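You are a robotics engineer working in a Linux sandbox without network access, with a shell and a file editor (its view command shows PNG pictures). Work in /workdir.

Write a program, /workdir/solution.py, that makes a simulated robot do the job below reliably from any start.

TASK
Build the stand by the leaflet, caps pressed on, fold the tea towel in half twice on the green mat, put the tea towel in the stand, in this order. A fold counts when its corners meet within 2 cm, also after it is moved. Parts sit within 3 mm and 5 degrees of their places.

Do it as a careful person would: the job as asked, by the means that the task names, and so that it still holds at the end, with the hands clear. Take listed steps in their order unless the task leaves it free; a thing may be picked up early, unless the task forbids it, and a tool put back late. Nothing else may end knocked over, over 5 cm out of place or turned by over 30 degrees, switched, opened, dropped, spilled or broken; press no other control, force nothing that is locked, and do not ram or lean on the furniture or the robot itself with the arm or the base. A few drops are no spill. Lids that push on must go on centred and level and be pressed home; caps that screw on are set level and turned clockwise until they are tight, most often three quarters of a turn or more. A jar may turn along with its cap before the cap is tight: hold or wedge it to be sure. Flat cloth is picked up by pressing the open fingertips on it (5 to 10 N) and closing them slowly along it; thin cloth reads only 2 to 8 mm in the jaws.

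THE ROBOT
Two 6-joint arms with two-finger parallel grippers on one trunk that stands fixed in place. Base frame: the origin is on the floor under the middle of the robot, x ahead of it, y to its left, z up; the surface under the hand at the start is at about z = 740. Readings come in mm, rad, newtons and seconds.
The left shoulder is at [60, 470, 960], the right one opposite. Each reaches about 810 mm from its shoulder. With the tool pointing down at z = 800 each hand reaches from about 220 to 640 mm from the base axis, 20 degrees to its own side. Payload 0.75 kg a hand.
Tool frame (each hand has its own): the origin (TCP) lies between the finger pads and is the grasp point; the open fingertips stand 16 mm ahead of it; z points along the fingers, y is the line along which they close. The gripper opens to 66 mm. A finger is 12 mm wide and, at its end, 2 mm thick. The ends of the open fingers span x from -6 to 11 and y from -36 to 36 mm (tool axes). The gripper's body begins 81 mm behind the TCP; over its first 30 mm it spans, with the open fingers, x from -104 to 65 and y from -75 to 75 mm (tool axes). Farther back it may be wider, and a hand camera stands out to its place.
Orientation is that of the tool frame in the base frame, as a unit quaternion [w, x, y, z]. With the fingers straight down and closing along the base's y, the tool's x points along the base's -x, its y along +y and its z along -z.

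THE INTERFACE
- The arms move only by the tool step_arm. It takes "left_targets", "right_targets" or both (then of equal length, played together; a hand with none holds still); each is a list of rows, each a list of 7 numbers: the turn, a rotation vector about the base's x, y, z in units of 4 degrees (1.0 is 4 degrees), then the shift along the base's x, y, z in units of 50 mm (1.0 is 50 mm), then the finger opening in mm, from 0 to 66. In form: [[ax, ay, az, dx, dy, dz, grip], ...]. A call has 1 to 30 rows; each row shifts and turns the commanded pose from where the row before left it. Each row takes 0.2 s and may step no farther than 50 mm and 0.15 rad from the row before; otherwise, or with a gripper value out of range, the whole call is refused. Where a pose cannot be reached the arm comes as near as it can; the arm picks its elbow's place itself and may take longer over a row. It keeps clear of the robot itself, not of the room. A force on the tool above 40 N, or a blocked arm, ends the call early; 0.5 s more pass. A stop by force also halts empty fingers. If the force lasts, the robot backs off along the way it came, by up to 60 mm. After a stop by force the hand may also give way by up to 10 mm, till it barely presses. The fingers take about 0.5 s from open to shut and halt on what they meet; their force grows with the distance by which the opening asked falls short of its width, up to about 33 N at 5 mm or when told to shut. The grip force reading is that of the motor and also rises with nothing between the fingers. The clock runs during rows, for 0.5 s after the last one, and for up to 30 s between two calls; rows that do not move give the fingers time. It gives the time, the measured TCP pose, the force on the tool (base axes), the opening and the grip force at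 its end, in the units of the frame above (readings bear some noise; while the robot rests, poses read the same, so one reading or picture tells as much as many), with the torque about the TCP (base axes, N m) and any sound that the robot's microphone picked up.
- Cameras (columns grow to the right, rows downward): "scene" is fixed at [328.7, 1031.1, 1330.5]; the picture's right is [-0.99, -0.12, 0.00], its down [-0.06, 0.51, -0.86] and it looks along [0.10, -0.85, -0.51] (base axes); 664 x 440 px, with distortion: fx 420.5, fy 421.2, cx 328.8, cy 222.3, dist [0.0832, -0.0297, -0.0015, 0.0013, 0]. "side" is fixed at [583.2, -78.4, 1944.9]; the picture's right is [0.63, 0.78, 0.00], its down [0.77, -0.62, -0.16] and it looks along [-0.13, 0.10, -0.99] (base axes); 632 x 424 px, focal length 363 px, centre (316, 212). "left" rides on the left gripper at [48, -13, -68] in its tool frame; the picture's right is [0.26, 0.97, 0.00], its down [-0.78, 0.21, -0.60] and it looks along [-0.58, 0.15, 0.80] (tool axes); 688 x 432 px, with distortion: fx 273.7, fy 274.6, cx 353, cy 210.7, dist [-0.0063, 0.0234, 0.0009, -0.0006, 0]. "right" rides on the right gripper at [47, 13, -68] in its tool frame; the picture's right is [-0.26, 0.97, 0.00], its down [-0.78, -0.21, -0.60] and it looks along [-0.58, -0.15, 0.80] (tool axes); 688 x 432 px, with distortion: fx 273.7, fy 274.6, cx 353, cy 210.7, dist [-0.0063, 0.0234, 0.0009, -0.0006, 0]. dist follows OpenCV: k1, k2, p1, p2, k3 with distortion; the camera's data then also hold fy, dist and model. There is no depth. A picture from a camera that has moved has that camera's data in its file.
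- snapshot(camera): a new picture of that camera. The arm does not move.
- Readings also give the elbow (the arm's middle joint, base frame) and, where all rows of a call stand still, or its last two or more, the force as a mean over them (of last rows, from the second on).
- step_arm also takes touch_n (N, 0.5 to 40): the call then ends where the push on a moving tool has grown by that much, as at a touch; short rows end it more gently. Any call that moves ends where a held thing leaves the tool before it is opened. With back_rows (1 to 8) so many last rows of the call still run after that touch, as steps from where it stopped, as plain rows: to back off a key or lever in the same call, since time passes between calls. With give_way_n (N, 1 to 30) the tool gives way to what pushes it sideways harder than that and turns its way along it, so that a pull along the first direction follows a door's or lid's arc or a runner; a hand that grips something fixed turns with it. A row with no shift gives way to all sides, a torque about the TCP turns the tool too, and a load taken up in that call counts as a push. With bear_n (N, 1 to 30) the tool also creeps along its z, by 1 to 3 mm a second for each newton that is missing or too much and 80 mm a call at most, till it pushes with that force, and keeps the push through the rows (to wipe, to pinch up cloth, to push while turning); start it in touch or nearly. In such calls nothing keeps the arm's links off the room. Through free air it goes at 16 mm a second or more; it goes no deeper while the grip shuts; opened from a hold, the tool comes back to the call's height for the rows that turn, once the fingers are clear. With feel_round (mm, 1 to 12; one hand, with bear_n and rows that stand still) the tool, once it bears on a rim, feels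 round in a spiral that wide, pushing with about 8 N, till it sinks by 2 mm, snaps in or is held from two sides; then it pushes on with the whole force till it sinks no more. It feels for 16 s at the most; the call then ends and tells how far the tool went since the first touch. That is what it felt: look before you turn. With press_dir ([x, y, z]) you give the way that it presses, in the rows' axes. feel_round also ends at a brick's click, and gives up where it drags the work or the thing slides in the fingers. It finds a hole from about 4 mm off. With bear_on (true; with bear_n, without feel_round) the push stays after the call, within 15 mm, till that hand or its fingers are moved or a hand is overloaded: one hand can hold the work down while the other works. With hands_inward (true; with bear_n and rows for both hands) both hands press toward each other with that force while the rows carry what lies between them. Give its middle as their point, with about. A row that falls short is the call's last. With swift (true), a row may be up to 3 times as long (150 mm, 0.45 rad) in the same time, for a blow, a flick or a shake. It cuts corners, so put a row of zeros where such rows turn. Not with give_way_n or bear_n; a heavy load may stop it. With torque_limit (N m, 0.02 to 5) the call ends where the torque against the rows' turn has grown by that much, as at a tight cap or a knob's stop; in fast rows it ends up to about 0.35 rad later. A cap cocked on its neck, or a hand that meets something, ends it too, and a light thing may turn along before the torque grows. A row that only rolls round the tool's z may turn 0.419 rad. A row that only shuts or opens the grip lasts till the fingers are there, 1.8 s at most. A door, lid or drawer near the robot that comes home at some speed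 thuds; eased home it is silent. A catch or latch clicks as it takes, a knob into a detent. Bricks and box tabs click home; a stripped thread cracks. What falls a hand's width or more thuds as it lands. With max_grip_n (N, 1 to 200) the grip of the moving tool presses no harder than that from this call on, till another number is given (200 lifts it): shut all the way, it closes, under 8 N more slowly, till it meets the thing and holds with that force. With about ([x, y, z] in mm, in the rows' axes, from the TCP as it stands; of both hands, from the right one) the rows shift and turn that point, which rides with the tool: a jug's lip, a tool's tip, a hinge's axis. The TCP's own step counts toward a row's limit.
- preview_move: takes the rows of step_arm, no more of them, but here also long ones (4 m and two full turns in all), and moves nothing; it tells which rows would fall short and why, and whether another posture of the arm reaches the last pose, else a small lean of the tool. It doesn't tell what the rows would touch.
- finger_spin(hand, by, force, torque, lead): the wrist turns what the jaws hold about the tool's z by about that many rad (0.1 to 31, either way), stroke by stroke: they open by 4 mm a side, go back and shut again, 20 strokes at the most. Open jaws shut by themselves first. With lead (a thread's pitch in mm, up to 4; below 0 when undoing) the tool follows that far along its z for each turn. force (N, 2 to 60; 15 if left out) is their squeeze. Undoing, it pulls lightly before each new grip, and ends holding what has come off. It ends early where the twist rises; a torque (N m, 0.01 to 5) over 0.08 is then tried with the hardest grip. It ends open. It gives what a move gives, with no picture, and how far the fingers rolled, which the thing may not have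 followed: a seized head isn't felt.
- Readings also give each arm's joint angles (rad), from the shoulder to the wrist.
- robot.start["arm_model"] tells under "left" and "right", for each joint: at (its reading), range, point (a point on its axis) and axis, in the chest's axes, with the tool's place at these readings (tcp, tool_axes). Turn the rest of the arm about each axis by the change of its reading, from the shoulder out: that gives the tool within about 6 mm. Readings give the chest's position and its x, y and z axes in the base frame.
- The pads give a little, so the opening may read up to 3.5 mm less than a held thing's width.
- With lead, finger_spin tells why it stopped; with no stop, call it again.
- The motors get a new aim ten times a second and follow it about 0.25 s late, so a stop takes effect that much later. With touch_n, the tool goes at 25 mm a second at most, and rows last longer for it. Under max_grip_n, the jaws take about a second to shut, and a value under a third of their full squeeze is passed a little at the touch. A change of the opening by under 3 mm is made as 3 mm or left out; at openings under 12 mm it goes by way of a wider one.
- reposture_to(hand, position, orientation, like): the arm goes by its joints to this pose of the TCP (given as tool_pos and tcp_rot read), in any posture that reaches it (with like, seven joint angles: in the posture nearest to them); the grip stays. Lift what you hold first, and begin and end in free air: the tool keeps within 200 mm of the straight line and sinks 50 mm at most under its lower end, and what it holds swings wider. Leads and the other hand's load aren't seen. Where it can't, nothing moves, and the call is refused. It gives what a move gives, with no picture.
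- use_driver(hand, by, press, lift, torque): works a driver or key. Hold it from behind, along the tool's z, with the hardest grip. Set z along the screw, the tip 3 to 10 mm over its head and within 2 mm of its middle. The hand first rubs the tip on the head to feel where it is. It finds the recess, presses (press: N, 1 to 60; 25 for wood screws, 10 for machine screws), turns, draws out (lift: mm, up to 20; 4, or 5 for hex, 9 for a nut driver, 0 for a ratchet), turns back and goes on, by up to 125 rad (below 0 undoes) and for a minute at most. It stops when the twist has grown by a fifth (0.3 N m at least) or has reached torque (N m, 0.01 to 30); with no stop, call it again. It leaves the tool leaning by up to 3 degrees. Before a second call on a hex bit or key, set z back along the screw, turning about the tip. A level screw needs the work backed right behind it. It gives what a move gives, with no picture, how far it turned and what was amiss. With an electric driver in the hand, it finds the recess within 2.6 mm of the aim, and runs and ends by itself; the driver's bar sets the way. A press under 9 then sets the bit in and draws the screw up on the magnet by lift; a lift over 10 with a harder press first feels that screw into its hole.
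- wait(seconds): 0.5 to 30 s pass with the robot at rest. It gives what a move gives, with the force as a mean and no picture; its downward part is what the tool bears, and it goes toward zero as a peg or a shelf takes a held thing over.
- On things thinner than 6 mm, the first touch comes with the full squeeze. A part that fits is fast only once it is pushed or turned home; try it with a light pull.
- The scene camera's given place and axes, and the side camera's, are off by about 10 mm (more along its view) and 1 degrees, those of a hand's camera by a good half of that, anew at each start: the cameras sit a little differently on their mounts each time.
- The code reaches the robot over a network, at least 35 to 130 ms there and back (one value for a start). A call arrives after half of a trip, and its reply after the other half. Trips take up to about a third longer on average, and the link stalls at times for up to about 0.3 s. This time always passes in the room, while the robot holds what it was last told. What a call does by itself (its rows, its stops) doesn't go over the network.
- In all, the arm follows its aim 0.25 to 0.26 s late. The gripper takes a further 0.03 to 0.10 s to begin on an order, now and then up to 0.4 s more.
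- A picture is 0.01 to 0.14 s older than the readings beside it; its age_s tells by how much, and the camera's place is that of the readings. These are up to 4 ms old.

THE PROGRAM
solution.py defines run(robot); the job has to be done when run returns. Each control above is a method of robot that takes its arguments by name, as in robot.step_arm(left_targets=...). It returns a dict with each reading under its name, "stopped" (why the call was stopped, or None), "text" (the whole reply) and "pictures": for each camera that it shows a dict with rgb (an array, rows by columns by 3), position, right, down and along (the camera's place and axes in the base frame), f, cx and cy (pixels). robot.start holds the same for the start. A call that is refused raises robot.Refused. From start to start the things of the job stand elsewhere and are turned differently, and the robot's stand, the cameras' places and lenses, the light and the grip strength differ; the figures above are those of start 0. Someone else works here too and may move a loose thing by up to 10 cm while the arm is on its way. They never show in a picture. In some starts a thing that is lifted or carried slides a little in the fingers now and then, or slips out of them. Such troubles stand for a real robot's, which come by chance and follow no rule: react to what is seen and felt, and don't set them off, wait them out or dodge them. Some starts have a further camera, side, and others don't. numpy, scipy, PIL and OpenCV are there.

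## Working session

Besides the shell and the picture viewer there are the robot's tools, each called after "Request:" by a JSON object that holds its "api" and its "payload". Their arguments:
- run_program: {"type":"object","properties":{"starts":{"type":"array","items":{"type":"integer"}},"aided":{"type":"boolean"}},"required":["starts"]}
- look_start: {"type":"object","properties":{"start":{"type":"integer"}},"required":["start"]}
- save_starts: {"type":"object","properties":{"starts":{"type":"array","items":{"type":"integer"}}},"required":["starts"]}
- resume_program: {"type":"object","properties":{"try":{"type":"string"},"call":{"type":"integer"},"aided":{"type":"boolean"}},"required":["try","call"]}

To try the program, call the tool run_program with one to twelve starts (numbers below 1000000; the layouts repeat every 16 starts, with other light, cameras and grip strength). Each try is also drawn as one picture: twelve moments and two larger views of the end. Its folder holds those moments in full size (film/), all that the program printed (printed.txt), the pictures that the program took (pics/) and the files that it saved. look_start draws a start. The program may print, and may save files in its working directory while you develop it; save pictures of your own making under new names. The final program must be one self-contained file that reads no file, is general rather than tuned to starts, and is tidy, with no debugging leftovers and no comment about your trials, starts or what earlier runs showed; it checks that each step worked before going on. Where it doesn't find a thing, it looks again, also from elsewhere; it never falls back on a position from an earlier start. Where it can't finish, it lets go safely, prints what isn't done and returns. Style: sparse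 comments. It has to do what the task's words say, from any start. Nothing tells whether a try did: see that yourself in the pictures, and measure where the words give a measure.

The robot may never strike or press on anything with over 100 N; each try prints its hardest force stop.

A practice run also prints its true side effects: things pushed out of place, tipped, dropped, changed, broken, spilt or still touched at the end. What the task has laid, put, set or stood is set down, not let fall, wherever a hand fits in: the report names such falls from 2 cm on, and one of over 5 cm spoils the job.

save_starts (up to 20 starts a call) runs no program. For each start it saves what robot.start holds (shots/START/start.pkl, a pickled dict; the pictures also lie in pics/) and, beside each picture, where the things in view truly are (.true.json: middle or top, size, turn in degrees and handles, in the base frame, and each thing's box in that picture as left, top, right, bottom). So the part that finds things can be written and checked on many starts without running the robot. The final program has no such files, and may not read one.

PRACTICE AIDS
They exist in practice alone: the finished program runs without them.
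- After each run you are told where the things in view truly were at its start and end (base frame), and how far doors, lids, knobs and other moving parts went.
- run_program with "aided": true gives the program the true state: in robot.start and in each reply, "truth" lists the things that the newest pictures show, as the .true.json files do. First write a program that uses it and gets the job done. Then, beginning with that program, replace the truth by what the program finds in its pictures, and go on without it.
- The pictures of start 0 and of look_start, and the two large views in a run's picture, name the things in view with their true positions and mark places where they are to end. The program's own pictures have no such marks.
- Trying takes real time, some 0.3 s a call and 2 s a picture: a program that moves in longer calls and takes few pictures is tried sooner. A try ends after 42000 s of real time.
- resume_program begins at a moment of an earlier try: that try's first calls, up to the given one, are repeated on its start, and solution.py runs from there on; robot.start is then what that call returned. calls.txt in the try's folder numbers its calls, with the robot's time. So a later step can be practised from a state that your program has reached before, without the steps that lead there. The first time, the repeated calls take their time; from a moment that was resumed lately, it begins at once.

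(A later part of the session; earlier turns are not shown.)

```bash
cd /workdir && wc -l src/*.py && cat src/g_build.py
```

```text
   116 src/a_geom.py
   314 src/b_arm.py
   220 src/c_shot.py
   129 src/d_fit.py
   401 src/e_find.py
   128 src/f_hand.py
   475 src/g_build.py
   466 src/h_towel.py
    44 src/i_run.py
  2293 total


# ---------------------------------------------------------------- building the stand

MIDDLE = np.array([430.0, 0.0, CLOTH])
ACROSS = rz(np.pi / 2)
LEAFLET = [(LONG, frame([0, -DOWEL_Y, 0])), (LONG, frame([0, DOWEL_Y, 0])),
           (SHORT, frame([DOWEL_X, 0, 11], ACROSS)), (SHORT, frame([-DOWEL_X, 0, 11], ACROSS)),
           (LONG, frame([0, -DOWEL_Y, 22])), (LONG, frame([0, DOWEL_Y, 22])),
           (SHORT, frame([DOWEL_X, 0, 33], ACROSS)), (SHORT, frame([-DOWEL_X, 0, 33], ACROSS)),
           (BOARD, frame([DOWEL_X, 0, 44], ACROSS))]
CAP_SEATS = np.array([[-DOWEL_X, y, SLATS_TOP + CAP_HEIGHT / 2] for y in (-DOWEL_Y, DOWEL_Y)])
CARRY = {'left': TABLE + 50, 'right': BASE + WOOD_TOP + 22}
LEFT_VIEWS = ((300, 420, 5), (410, 330, 5), (520, 430, 5), (640, 350, 12), (750, 400, 25))
RIGHT_VIEWS = ((330, -430, 5), (500, -380, 5))
LEFT_SIDE, RIGHT_SIDE, BOTH_SIDES = ((200, 60), (900, 780)), ((180, -780), (820, -100)), ((180, -780), (900, 780))
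PECKS = np.array([[0, 0, 0], [0, 0, 0], [0, 2, 0], [0, -2, 0], [-2, 0, 0], [2, 0, 0]])


def spine(bar, pose):
    return apply(pose, np.linspace(*bar.holes, 40)[2:-2])


def side_lean(arm, pose):
    """How far the hand has to lean across a slat at pose to reach it."""
    grip = leaned(arm, tool_pose(pose[:3, 3] + TIP * UP, bearing(pose[:, 0])), pose[:3, 3], margin=0.03)
    return np.arcsin(abs(grip[2, 1]))


class Builder(Hands):
    """Puts the stand together. The left hand passes the parts to the right one by laying them on the mat."""

    def __init__(self, robot):
        super().__init__(robot)
        self.mat = self.swap = self.stand = self.board = None
        self.slats, self.caps, self.built, self.capped = [], [], [], []
        self.troubled, self.misses = False, 0
        self.trials = []  #dev

    def prepare(self):
        shots = []
        for arm in self.arms:
            self.resync(arm, tool_pose(arm.shoulder + [260, 0, 40], 0))
        for arm in self.arms:
            for pose in calibration_poses(arm, MIDDLE):
                self.move(arm, pose)
                shots.append(self.shoot(arm, 'cal'))
            self.rest(arm)
        if calibrate(self.arms, shots, MIDDLE) > 1:
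            raise Trouble('the hand cameras could not be calibrated')
        self.mat = find_mat(shots)
        self.swap = np.array([self.mat[0, 3] - 154, 0.3 * self.mat[1, 3], TABLE])

    def survey(self, arm, views):
        return [self.look(arm, np.array([x, y, TRAY]), 0, 370, 10, tilt, 'survey') for x, y, tilt in views]

    def survey_parts(self):
        """Finds the loose slats and caps; after a trouble they may lie anywhere."""
        shots, region = self.survey(self.left, LEFT_VIEWS), BOTH_SIDES if self.troubled else LEFT_SIDE
        for arm, views in zip(self.arms, ((), RIGHT_VIEWS)) if self.troubled else ():
            shots += self.survey(arm, [(x, arm.side * 130, 8) for x in (600, 450, 300)] + list(views))
            self.rest(arm)
        fitted = [apply(spot, points) for bar, spot in self.built for points in bar.shape.corners]
        shots = [shot.without(fitted + [seat + points for seat in CAP_SEATS for points in CAP], self.stand) for shot in shots]
        self.slats, self.caps = find_slats(shots, *region), find_caps(shots, *region)
        say('SLATS', *['%s(%d,%d,%d)%.2f' % (bar.name[0], *pose[:3, 3], merit) for bar, pose, merit in self.slats], np.array(self.caps).ravel())  #dev

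    def nearer_arm(self, spot):
        return self.left if spot[1] > -20 else self.right

    def survey_stand(self):
        shots = self.survey(self.right, RIGHT_VIEWS)
        pose, reds = find_stand(shots, self.mat, SLAT_HEIGHT * (len(self.built) // 2), *RIGHT_SIDE)
        if reds < 0.3:
            raise Trouble('the base of the stand was not found')
        self.stand = pose
        return shots

    def stand_shape(self):
        corners = [apply(spot, block) for bar, spot in self.built for block in bar.shape.blocks]
        return stand_shape([(pair.min(0), pair.max(0)) for pair in corners] + [(seat - 11, seat + 11) for seat in self.capped])

    def measure_stand(self, bar=None, held=None):
        """Brings the stand's pose up to date from two close views."""
        for surveyed in (False, True):
            ahead = bearing(self.stand[:, 0])
            shots = [self.look(self.right, apply(self.stand, spot), ahead + turn, 270, 12, tilt, 'stand')
                     for spot, turn, tilt in (([-100, 60, 0], -0.2, 16), ([100, -60, 0], 1.5, 18))]
            if bar:
                shots = [shot.without(bar.shape.corners, shot.tool @ held) for shot in shots]
            shape = self.stand_shape()
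            pose = search(shape, self.stand, shots, np.array([6, 6, 0, 0, 0, 2]))
            pose, support = fit(shape, pose, shots, np.array([3, 3, 1, 0.1, 0.1, 1]))
            say('STAND', pose[:3, 3], float(deg(bearing(pose[:, 0]))), support, 'moved', (inverse(self.stand) @ pose)[:3, 3], deg(turn_of(inverse(self.stand) @ pose)))  #dev
            keep('stand', self.calls, pose, len(self.built))  #dev
            if support > (0.45 if surveyed or norm((pose - self.stand)[:2, 3]) < 3 else 0.6):
                self.stand = pose
                return shots
            self.survey_stand()
        raise Trouble('the stand was not found')

    def check_stand(self, bar, held):
        """One more look at the stand, with the hand turned as it is for a long slat."""
        shot = self.look(self.right, apply(self.stand, [-100, 60, 0]), bearing(self.stand[:, 0]) - 0.2, 230, 12, 16, 'check')
        shot = shot.without(bar.shape.corners, shot.tool @ held)
        pose, support = fit(self.stand_shape(), self.stand, [shot], np.array([1, 1, 0.1, 0.05, 0.05, 0.3]))
        say('   check', support, (inverse(self.stand) @ pose)[:3, 3])  #dev
        if support < 0.5 or norm((pose - self.stand)[:2, 3]) > 2:
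            self.measure_stand(bar, held)
        elif bar is LONG:
            self.stand = pose

    def measure(self, arm, bar, guess):
        """The pose of the bar that lies nearest to guess."""
        for _ in range(3):
            centre, shots = apply(guess, [0, 0, SLAT_HEIGHT]), []
            for distance, tilt in ((190, 9), (250, 20)):
                shots.append(self.look(arm, centre, handy(arm, centre, bearing(guess[:, 1])), distance, tilt=tilt, tag='bar'))
                if bar is BOARD:
                    found = [find_board(shots[-1], guess)]
                else:
                    found = [slat[1:] for slat in find_slats(shots, centre[:2] - 220, centre[:2] + 220) if slat[0] is bar]
                found = [option for option in found if norm(option[0][:2, 3] - centre[:2]) < 130]
                pose, merit = min(found or [(guess, 0)], key=lambda option: norm(option[0][:2, 3] - centre[:2]))
                say('BAR', bar.name, pose[:3, 3], float(deg(bearing(pose[:, 0]))), float(merit), len(found))  #dev
                if merit > (0.55 if bar is BOARD else 0.7):
                    break
            if merit < 0.45:
                break
            if norm(pose[:2, 3] - centre[:2]) < 20:
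                return pose
            guess = pose
        raise Trouble(f'a {bar.name} is not where it was')

    def take(self, arm, bar, pose):
        """Grips a bar in its middle; returns its pose in the hand."""
        tips = apply(pose, [0, 0, SIGN_TOP - 22 if bar is BOARD else 3.5])
        grip = tool_pose(tips + TIP * UP, handy(arm, tips, bearing(pose[:, 0])))
        grip = leaned(arm, grip, tips, margin=0.03)
        grip = raised(grip, 6 * np.abs(grip[2, :2]).sum())
        width = self.grasp(arm, grip, 22 if bar is BOARD else 32)
        say('TAKE', arm.name, bar.name, width, (inverse(arm.pose) @ pose)[:3, 3], deg(np.arcsin(grip[2, :2])))  #dev
        if abs(width - (7 if bar is BOARD else 17)) > 2.5:
            self.let_go(arm)
            raise Trouble(f'the {arm.name} hand missed a {bar.name}')
        return squared(inverse(arm.pose) @ pose)

    def put(self, arm, held, pose, height, *by_way_of):
        """Sets the held thing down at pose, carrying it at the given height."""
        tool = pose @ inverse(held)
        self.travel(arm, *by_way_of, raised(tool, height - pose[2, 3]), raised(tool, 20), height=height + (tool - pose)[2, 3])
        self.lower(arm, tool)
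        self.let_go(arm)

    def lay_on_swap(self, arm, held):
        pose = frame(self.swap, rz(np.sign(held[0, 0]) * arm.side * np.pi / 2))
        clear_of_leaflet = shifted(arm.goal, [min(self.mat[0, 3] + 20 - arm.goal[0, 3], 0), 0, CARRY[arm.name] + held[2, 3] - arm.goal[2, 3]])
        self.put(arm, held, pose, CARRY[arm.name], *[clear_of_leaflet] * (arm is self.left))
        return pose

    def park_board(self):
        """Takes the price board out between the dowels to a bare spot of the table."""
        arm, shots = self.right, self.survey_stand()
        pose = self.measure(arm, BOARD, self.stand @ frame(axes=ACROSS) if self.board is None else self.board)
        footprint = [[x, y, 0] for x in range(-120, 121, 10) for y in (-20, 0, 20)]
        spots = [raised(self.stand @ frame([x, y, 0]), TABLE - BASE) for x, y in ((0, -190), (40, -190), (80, -190), (0, -170))]
        spot = max(spots, key=lambda spot: min(share_of(WOOD, apply(spot, footprint), shots), 0.95))
        held = self.take(arm, BOARD, pose)
        spot = spot if held[0, 0] < 0 else spot @ HALF_TURN
        between = np.abs(apply(inverse(self.stand) @ pose, BOARD.holes)[:, 0]).max() < 70
        height = BASE + 12 if between else CARRY[arm.name]
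        gate = at_height(spots[0][:3, 3], height + held[2, 3])
        try:
            self.put(arm, held, spot, height, *(frame(gate, tool[:3, :3]) for tool in (arm.goal, spot @ inverse(held))))
        finally:
            level = BASE if apply(inverse(self.stand), arm.goal[:3, 3])[1] > -113 else TABLE
            self.board = frame(at_height(arm.goal[:3, 3], level), rz(bearing((arm.goal @ held)[:, 0])))
        self.measure_stand()

    def bring_near(self, arm, bar, pose):
        """Rakes a slat toward the robot with the shut fingers until it can be gripped, as far as the table is bare."""
        centre, heading = pose[:3, 3], arm.natural_heading(pose[:3, 3])
        ahead = toward(heading + wrap(bearing(pose[:, 1]) - heading, np.pi))
        shot, by = self.look(arm, centre - 125 * ahead, heading, 260, 4, 4, 'lane'), -20 * ahead
        while norm(by) < 120 and side_lean(arm, shifted(pose, by)) > rad(11):
            lane = apply(shifted(pose, by - 20 * ahead - SLAT_HEIGHT * UP), np.linspace(*bar.holes * [1.1, 1, 1], 40))
            if share_of(WOOD, lane, [shot]) < 0.93:
                break
            by -= 5 * ahead
        points = [centre + 16 * ahead + 3 * UP + share * by for share in (0, 0.3, 0.6, 1)]
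        hook = [tip_pose(point, heading, least_pitch(arm, point, heading, 0.08, 45)) for point in points]
        self.travel(arm, raised(hook[0], 45), raised(hook[0], 18), opening=0)
        self.settle(arm, within=2)
        self.move_together({arm: hook[:1]}, speed=30, push={arm: -2 * UP})
        say('DRAG', centre, by, apply(arm.pose, TIP * UP) - apply(arm.goal, TIP * UP), arm.force); self.shoot(arm, 'rake')  #dev
        self.move_together({arm: hook[1:]}, speed=40, push={arm: -2 * UP})
        self.move(arm, raised(shifted(hook[-1], 6 * ahead), 50), speed=100)
        self.jaws(arm, OPEN)
        return shifted(pose, by)

    def pass_slat(self, bar):
        """Lays a slat of that kind where the right hand takes it: a stray one first, else the nearest."""
        if not any(slat[0] is bar for slat in self.slats):
            self.survey_parts()
        ranks = {k: (merit < 0.75, pose[1, 3] > 130, norm(pose[:2, 3] - self.left.shoulder[:2]))
                 for k, (kind, pose, merit) in enumerate(self.slats) if kind is bar}
        if not ranks:
            raise Trouble(f'no {bar.name} was found')
        pose = self.slats.pop(min(ranks, key=ranks.get))[1]
        if norm(pose[:2, 3] - self.swap[:2]) < 30:
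            return pose
        arm = self.nearer_arm(pose[:3, 3])
        pose = self.measure(arm, bar, pose)
        for _ in range(3):
            if side_lean(arm, pose) < rad(17):
                break
            pose = self.measure(arm, bar, self.bring_near(arm, bar, pose))
        pose = self.lay_on_swap(arm, self.take(arm, bar, pose))
        self.rest(arm)
        return pose

    def take_to_mount(self, bar, guess):
        """The right hand takes a bar; returns its exact pose in the hand and a picture of it there."""
        arm = self.right
        pose = self.measure(arm, bar, guess)
        if pose[:3, 0] @ guess[:3, 0] < 0:
            pose = pose @ HALF_TURN
        held = self.take(arm, bar, pose)
        shot = self.shoot(arm, 'ref')
        pose, support = fit(bar.shape, shot.tool @ held, [shot], np.array([0.01, 1, 0.1, 0.1, 0.1, 0.5]))
        held = inverse(shot.tool) @ pose
        say('HELD', held[:3, 3], float(deg(wrap(bearing(held[:, 0]), np.pi))), deg(held[2, :2]), support)  #dev
        if support < 0.3 and bar is not BOARD:
            raise Trouble(f'a {bar.name} does not lie in the hand as it should')
        return held, shot

    def wiggle(self, arm, held, depth, bias):
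        """Sinks by depth while the ends of the held bar wander, so that each hole passes over its dowel."""
        start, rows = arm.goal, []
        for k in range(1, 41):
            wrist = frame(-HAND * UP, spin(held[:3, 1] * rad(0.65) * np.sin(np.pi * k / 10))) @ frame(HAND * UP)
            swing = held @ frame(axes=rz(rad(1.3) * np.sin(np.pi * k / 4))) @ inverse(held)
            rows.append(arm.reading_for(raised(start, -depth * k / 40) @ wrist @ swing) + bias)
        arm.goal = raised(start, -depth)
        return self.send({arm: rows})

    def mount(self, bar, spot, held, before):
        """Threads the held bar on its dowels, the taller one first, and lowers it; False if it is still in the hand."""
        arm, ends = self.right, bar.holes * [1, 1, 0]
        tool = self.stand @ spot @ inverse(held)
        if bar is not BOARD and tool[:3, 0] @ toward(handy(arm, tool[:3, 3], heading_of(tool))) > 0:
            spot = spot @ HALF_TURN
        tops = np.where(apply(spot, ends)[:, 0] > 0, WOOD_TOP, RED_TOP)

        def pivot(tag):
            return pivot_in_hand(before, self.shoot(arm, tag), bar, held)

        def heights(angle):
            return apply(inverse(self.stand) @ arm.pose @ pivoted(held, angle), ends)[:, 2]

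        self.check_stand(bar, held)
        place = self.stand @ shifted(spot, PECKS[self.misses % len(PECKS)])
        aim = raised(place, tops.max() - spot[2, 3]) @ inverse(held)
        self.travel(arm, raised(aim, 20), height=aim[2, 3] + 20)
        bias, (angle, slid) = self.home_in(arm, raised(aim, 6), within=0.55), pivot('hover')
        seat = raised(arm.goal, (place @ inverse(held) - arm.goal)[2, 3])
        at = (apply(inverse(self.stand) @ arm.pose @ held, ends) - apply(spot, ends))[:, :2].ravel()  #dev
        if slid:
            say('SLID')  #dev
            self.move(arm, raised(aim, 30))
            return False
        for top in np.unique(tops)[::-1]:
            stopped = self.wiggle(arm, held, heights(angle)[tops == top].max() - top + 6, bias)
            if not stopped and heights(angle).min() > top - 4.5 and bar is not LONG:
                self.press(arm, [6, 10], aim[2, 3] - 4)
            angle, _ = pivot('engaged')
            say('PECK', bar.name, self.misses, heights(angle) - tops, float(deg(angle)), at, (apply(inverse(self.stand) @ arm.pose @ held, ends) - apply(spot, ends))[:, :2].ravel(), arm.force)  #dev
            if stopped or heights(angle)[tops == top].max() > top - 2:
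                self.misses += 1
                self.move(arm, raised(arm.goal, aim[2, 3] + 35 - arm.goal[2, 3]), speed=60)
                if arm.force[2] > -5.5 or abs(pivot('lifted')[0]) < rad(6):
                    return False
                self.move(arm, raised(aim, -6), speed=60)
                break
        else:
            self.sink(arm, [raised(seat, -2)], bias, 3.0)
            if heights(angle).mean() > spot[2, 3] + 2:
                self.press(arm, [6, 10], seat[2, 3] + 1)
        say('SEAT', heights(0) - spot[2, 3], arm.force, (inverse(self.stand @ spot) @ arm.pose @ held)[:3, 3])  #dev
        seated = heights(0).mean() < spot[2, 3] + 4
        if bar is BOARD and not seated:
            self.misses += 1
            self.move(arm, raised(arm.goal, aim[2, 3] + 35 - arm.goal[2, 3]), speed=60)
            return False
        self.let_go(arm)
        if not seated:
            raise Trouble(f'a {bar.name} sticks on its dowels')
        return True

    def add(self, count):
        """Puts on the part that the leaflet has after so many others."""
        bar, spot = LEAFLET[count]
        if len(self.built) == count:
            self.misses = 0
            guess = self.board if bar is BOARD else self.pass_slat(bar)
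            for _ in range(10):
                held, before = self.take_to_mount(bar, guess)
                if self.mount(bar, spot, held, before):
                    break
                if bar is BOARD:
                    self.put(self.right, held, self.right.taken @ held, CARRY['right'])
                else:
                    guess = self.lay_on_swap(self.right, held)
                self.measure_stand()
            else:
                raise Trouble(f'a {bar.name} does not go on its dowels')
            self.built.append((bar, spot))
        shots = self.measure_stand()
        share = share_of(bar.colour, spine(bar, self.stand @ spot), shots)
        _, support = fit(bar.shape, self.stand @ spot, shots, np.array([1, 1, 1, 0.1, 0.1, 0.3]))
        say('BUILT', len(self.built), float(share), float(support), 'call', self.calls)  #dev
        if support + 0.3 * share < 0.58:
            self.built.pop()
            raise Trouble(f'a {bar.name} is not in its place')

    def measure_cap(self, arm, spot, least=0.8):
        """The pose of the cap near spot, and how well it fits."""
        for _ in range(3):
            heading = arm.natural_heading(spot)
            shots = [self.look(arm, spot, heading, 160, 14, 12, 'cap')]
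            found = find_caps(shots, spot[:2] - 130, spot[:2] + 130)
            if not found:
                break
            aimed, spot = spot, min(found, key=lambda cap: norm(cap - spot))
            if norm(aimed - spot) < 25:
                shots.append(self.look(arm, spot, heading - arm.side * 0.5, 190, 14, 38, 'cap'))
                pose, overlap = cap_pose(shots, spot)
                say('CAP', pose[:3, 3], pose[:3, 2], overlap)  #dev
                if overlap > least:
                    return pose, overlap
        raise Trouble('a cap is not where it was')

    def take_cap(self, arm, pose, grip):
        width = self.grasp(arm, grip, 38)
        say('TAKE cap', width, (inverse(arm.pose) @ pose)[:3, 3], deg(np.arcsin(grip[2, :2])))  #dev
        if not 19 < width < 25:
            self.let_go(arm)
            raise Trouble(f'the {arm.name} hand missed a cap')
        held = inverse(arm.pose) @ pose
        held[1, 3] = 0
        return held

    def take_upright_cap(self, arm, pose):
        tips = pose[:3, 3] - 4.5 * UP
        grip = leaned(arm, tool_pose(tips + TIP * UP, arm.natural_heading(tips)), pose[:3, 3] + 3 * UP, margin=0.01)
        return self.take_cap(arm, frame(pose[:3, 3], rz(heading_of(grip))), grip)

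    def put_cap(self, arm, held, tool):
        """Sets the held cap down at the place of tool, with the hand turned that way; it rights itself from a small tilt."""
        axes, heading = (tool @ held)[:3, :3], arm.natural_heading(arm.goal[:3, 3])
        place = frame(tool[:3, 3] - (np.concatenate(CAP) @ axes[2]).min() * UP, axes)
        nearer = arm.shoulder + min(norm((arm.goal[:3, 3] - arm.shoulder)[:2]), 500) * toward(heading)
        self.put(arm, held, place, CARRY[arm.name] + 5, tool_pose(at_height(nearer, CARRY[arm.name] + 20), heading))
        return place[:3, 3]

    def turn_cap(self, arm, pose):
        """Takes a cap that is not upright with the hand leaning one way and sets it down leaning the other."""
        centre, head = pose[:3, 3], pose[:3, 2]
        heading = bearing(head) if head[2] > -0.9 else arm.natural_heading(centre)
        way = np.sign(toward(heading) @ toward(handy(arm, centre, heading)))
        grip = tool_pose(centre, handy(arm, centre, heading), -way * rad(33))
        held = self.take_cap(arm, pose, leaned(arm, shifted(grip, -9 * grip[:3, 2]), centre, margin=0.03))
        return self.put_cap(arm, held, tool_pose(self.swap + [0, arm.side * 100 * (way < 0), 0], -arm.side * np.pi / 2, way * rad(35)))

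    def pass_cap(self):
        """Stands a cap where the right hand takes it."""
        if not self.caps:
            self.survey_parts()
        if not self.caps:
            raise Trouble('no cap was found')
        self.caps.sort(key=lambda spot: norm(spot - self.swap))
        spot = self.caps.pop(0)
        arm = self.nearer_arm(spot)
        for _ in range(4):
            pose, _ = self.measure_cap(arm, spot)
            if pose[2, 2] > 0.9:
                break
            spot = self.turn_cap(arm, pose)
        else:
            raise Trouble('a cap does not stand upright')
        spot = pose[:3, 3]
        if norm((spot - self.swap)[:2]) > 35:
            held = self.take_upright_cap(arm, pose)
            spot = self.put_cap(arm, held, tool_pose(self.swap, arm.natural_heading(self.swap), min(np.arccos(-held[2, 2]), rad(22))))
        self.rest(arm)
        return spot

    def over_dowel(self, seat, held):
        """The tool's pose in which the held cap stands on top of that seat's dowel."""
        arm = self.right
        for again in (False, True):
            if again:
                self.measure_stand()
            top = apply(self.stand, at_height(seat, RED_TOP))
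            heading = arm.natural_heading(top)
            shot = self.look(arm, top, heading, 125, 14, 10, 'stub')
            stub, overlap = match(STUB, frame(top), [shot], [red_near(shot, top - 5 * UP, 12)], [2, 2, 0, 0])
            if overlap > 0.7:
                break
        cap = shot.tool @ held
        seen, covers = match(CAP, cap, [shot], [red_near(shot, cap[:3, 3], 15)], [1, 1, 0, 0])
        say('STUB', stub[:3, 3] - top, overlap, 'in hand', (inverse(cap) @ seen)[:3, 3], covers)  #dev
        if overlap < 0.7 or covers < 0.75 or norm((seen - cap)[:3, 3]) > 4:
            raise Trouble('a cap or its dowel is not where it was')
        return frame(stub[:3, 3] + CAP_HEIGHT / 2 * UP, rz(heading - arm.side * CAMERA_TURN)) @ inverse(seen) @ shot.tool

    def set_cap(self, seat):
        """Fetches a cap and feels it onto its dowel. It is only let go once it has sunk."""
        arm = self.right
        held = self.take_upright_cap(arm, self.measure_cap(arm, self.pass_cap())[0])
        for _ in range(3):
            aim = self.over_dowel(seat, held)
            aim = shifted(aim, self.trials.pop(0) if self.trials else np.zeros(3))  #dev
            self.move(arm, raised(aim, 22))
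            bias = self.home_in(arm, raised(aim, 5), within=0.5)
            self.sink(arm, [raised(arm.goal, -4)], bias, 1.0)
            say('   touch', (arm.pose - aim)[:3, 3], arm.force); t = self.clock  #dev
            felt = self.send({arm: [arm.aim] * 3}, bear_n=8, feel_round=4, press_dir=[0, 0, -1])
            say('CAPSUNK', self.clock - t, (arm.pose - aim)[:3, 3], arm.opening, felt)  #dev
            if arm.pose[2, 3] < aim[2, 3] - 3.5 or self.snaps > len(self.capped):
                self.let_go(arm)
                return
            self.move(arm, raised(arm.goal, 30), speed=60)
        raise Trouble('a cap does not go on its dowel')

    def cap_sits(self, seat):
        """Whether there is a cap on that seat's dowel. A cocked one is squeezed upright, across the way that it was held."""
        arm, place = self.right, apply(self.stand, seat)
        try:
            pose, overlap = self.measure_cap(arm, place, 0.6)
        except Trouble:
            return False
        say('CAPPED', pose[:3, 3] - place, overlap)  #dev
        if norm(pose[:3, 3] - place) > 18:
            return False
        if overlap < 0.8 and self.snaps == len(self.capped):
            self.grasp(arm, tool_pose(place + TIP * UP, arm.natural_heading(place) + np.pi / 2), 50)
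            self.let_go(arm)
        return True

    def press_cap(self, seat):
        arm, head = self.right, apply(self.stand, seat + CAP_HEIGHT / 2 * UP)
        above = tool_pose(head + (TIP + 3) * UP, arm.natural_heading(head))
        self.travel(arm, raised(above, 40), raised(above, 14), opening=0)
        self.settle(arm, within=1.5, tries=3)
        self.follow({arm: [above]}, speed=30)
        self.press(arm, [5, 8, 12, 16, 20, 25, 30] if self.snaps == len(self.capped) else [], 0)
        say('PROUD', apply(inverse(self.stand) @ arm.pose, TIP * UP)[2] - SLATS_TOP - CAP_HEIGHT)  #dev
        self.move(arm, raised(arm.pose, 40), speed=60)
        self.jaws(arm, OPEN)

    def add_cap(self, count):
        """Puts on the cap that comes after so many others. Each snaps once as it goes home."""
        seat = CAP_SEATS[count]
        if len(self.capped) == count:
            if not (self.troubled and self.cap_sits(seat)):
                self.set_cap(seat)
                if not self.cap_sits(seat):
                    raise Trouble('a cap did not stay on its dowel')
            if self.snaps == count:
                self.press_cap(seat)
            if self.snaps == count:
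                raise Trouble('a cap is not home')
            self.capped.append(seat)
        self.measure_stand()
```

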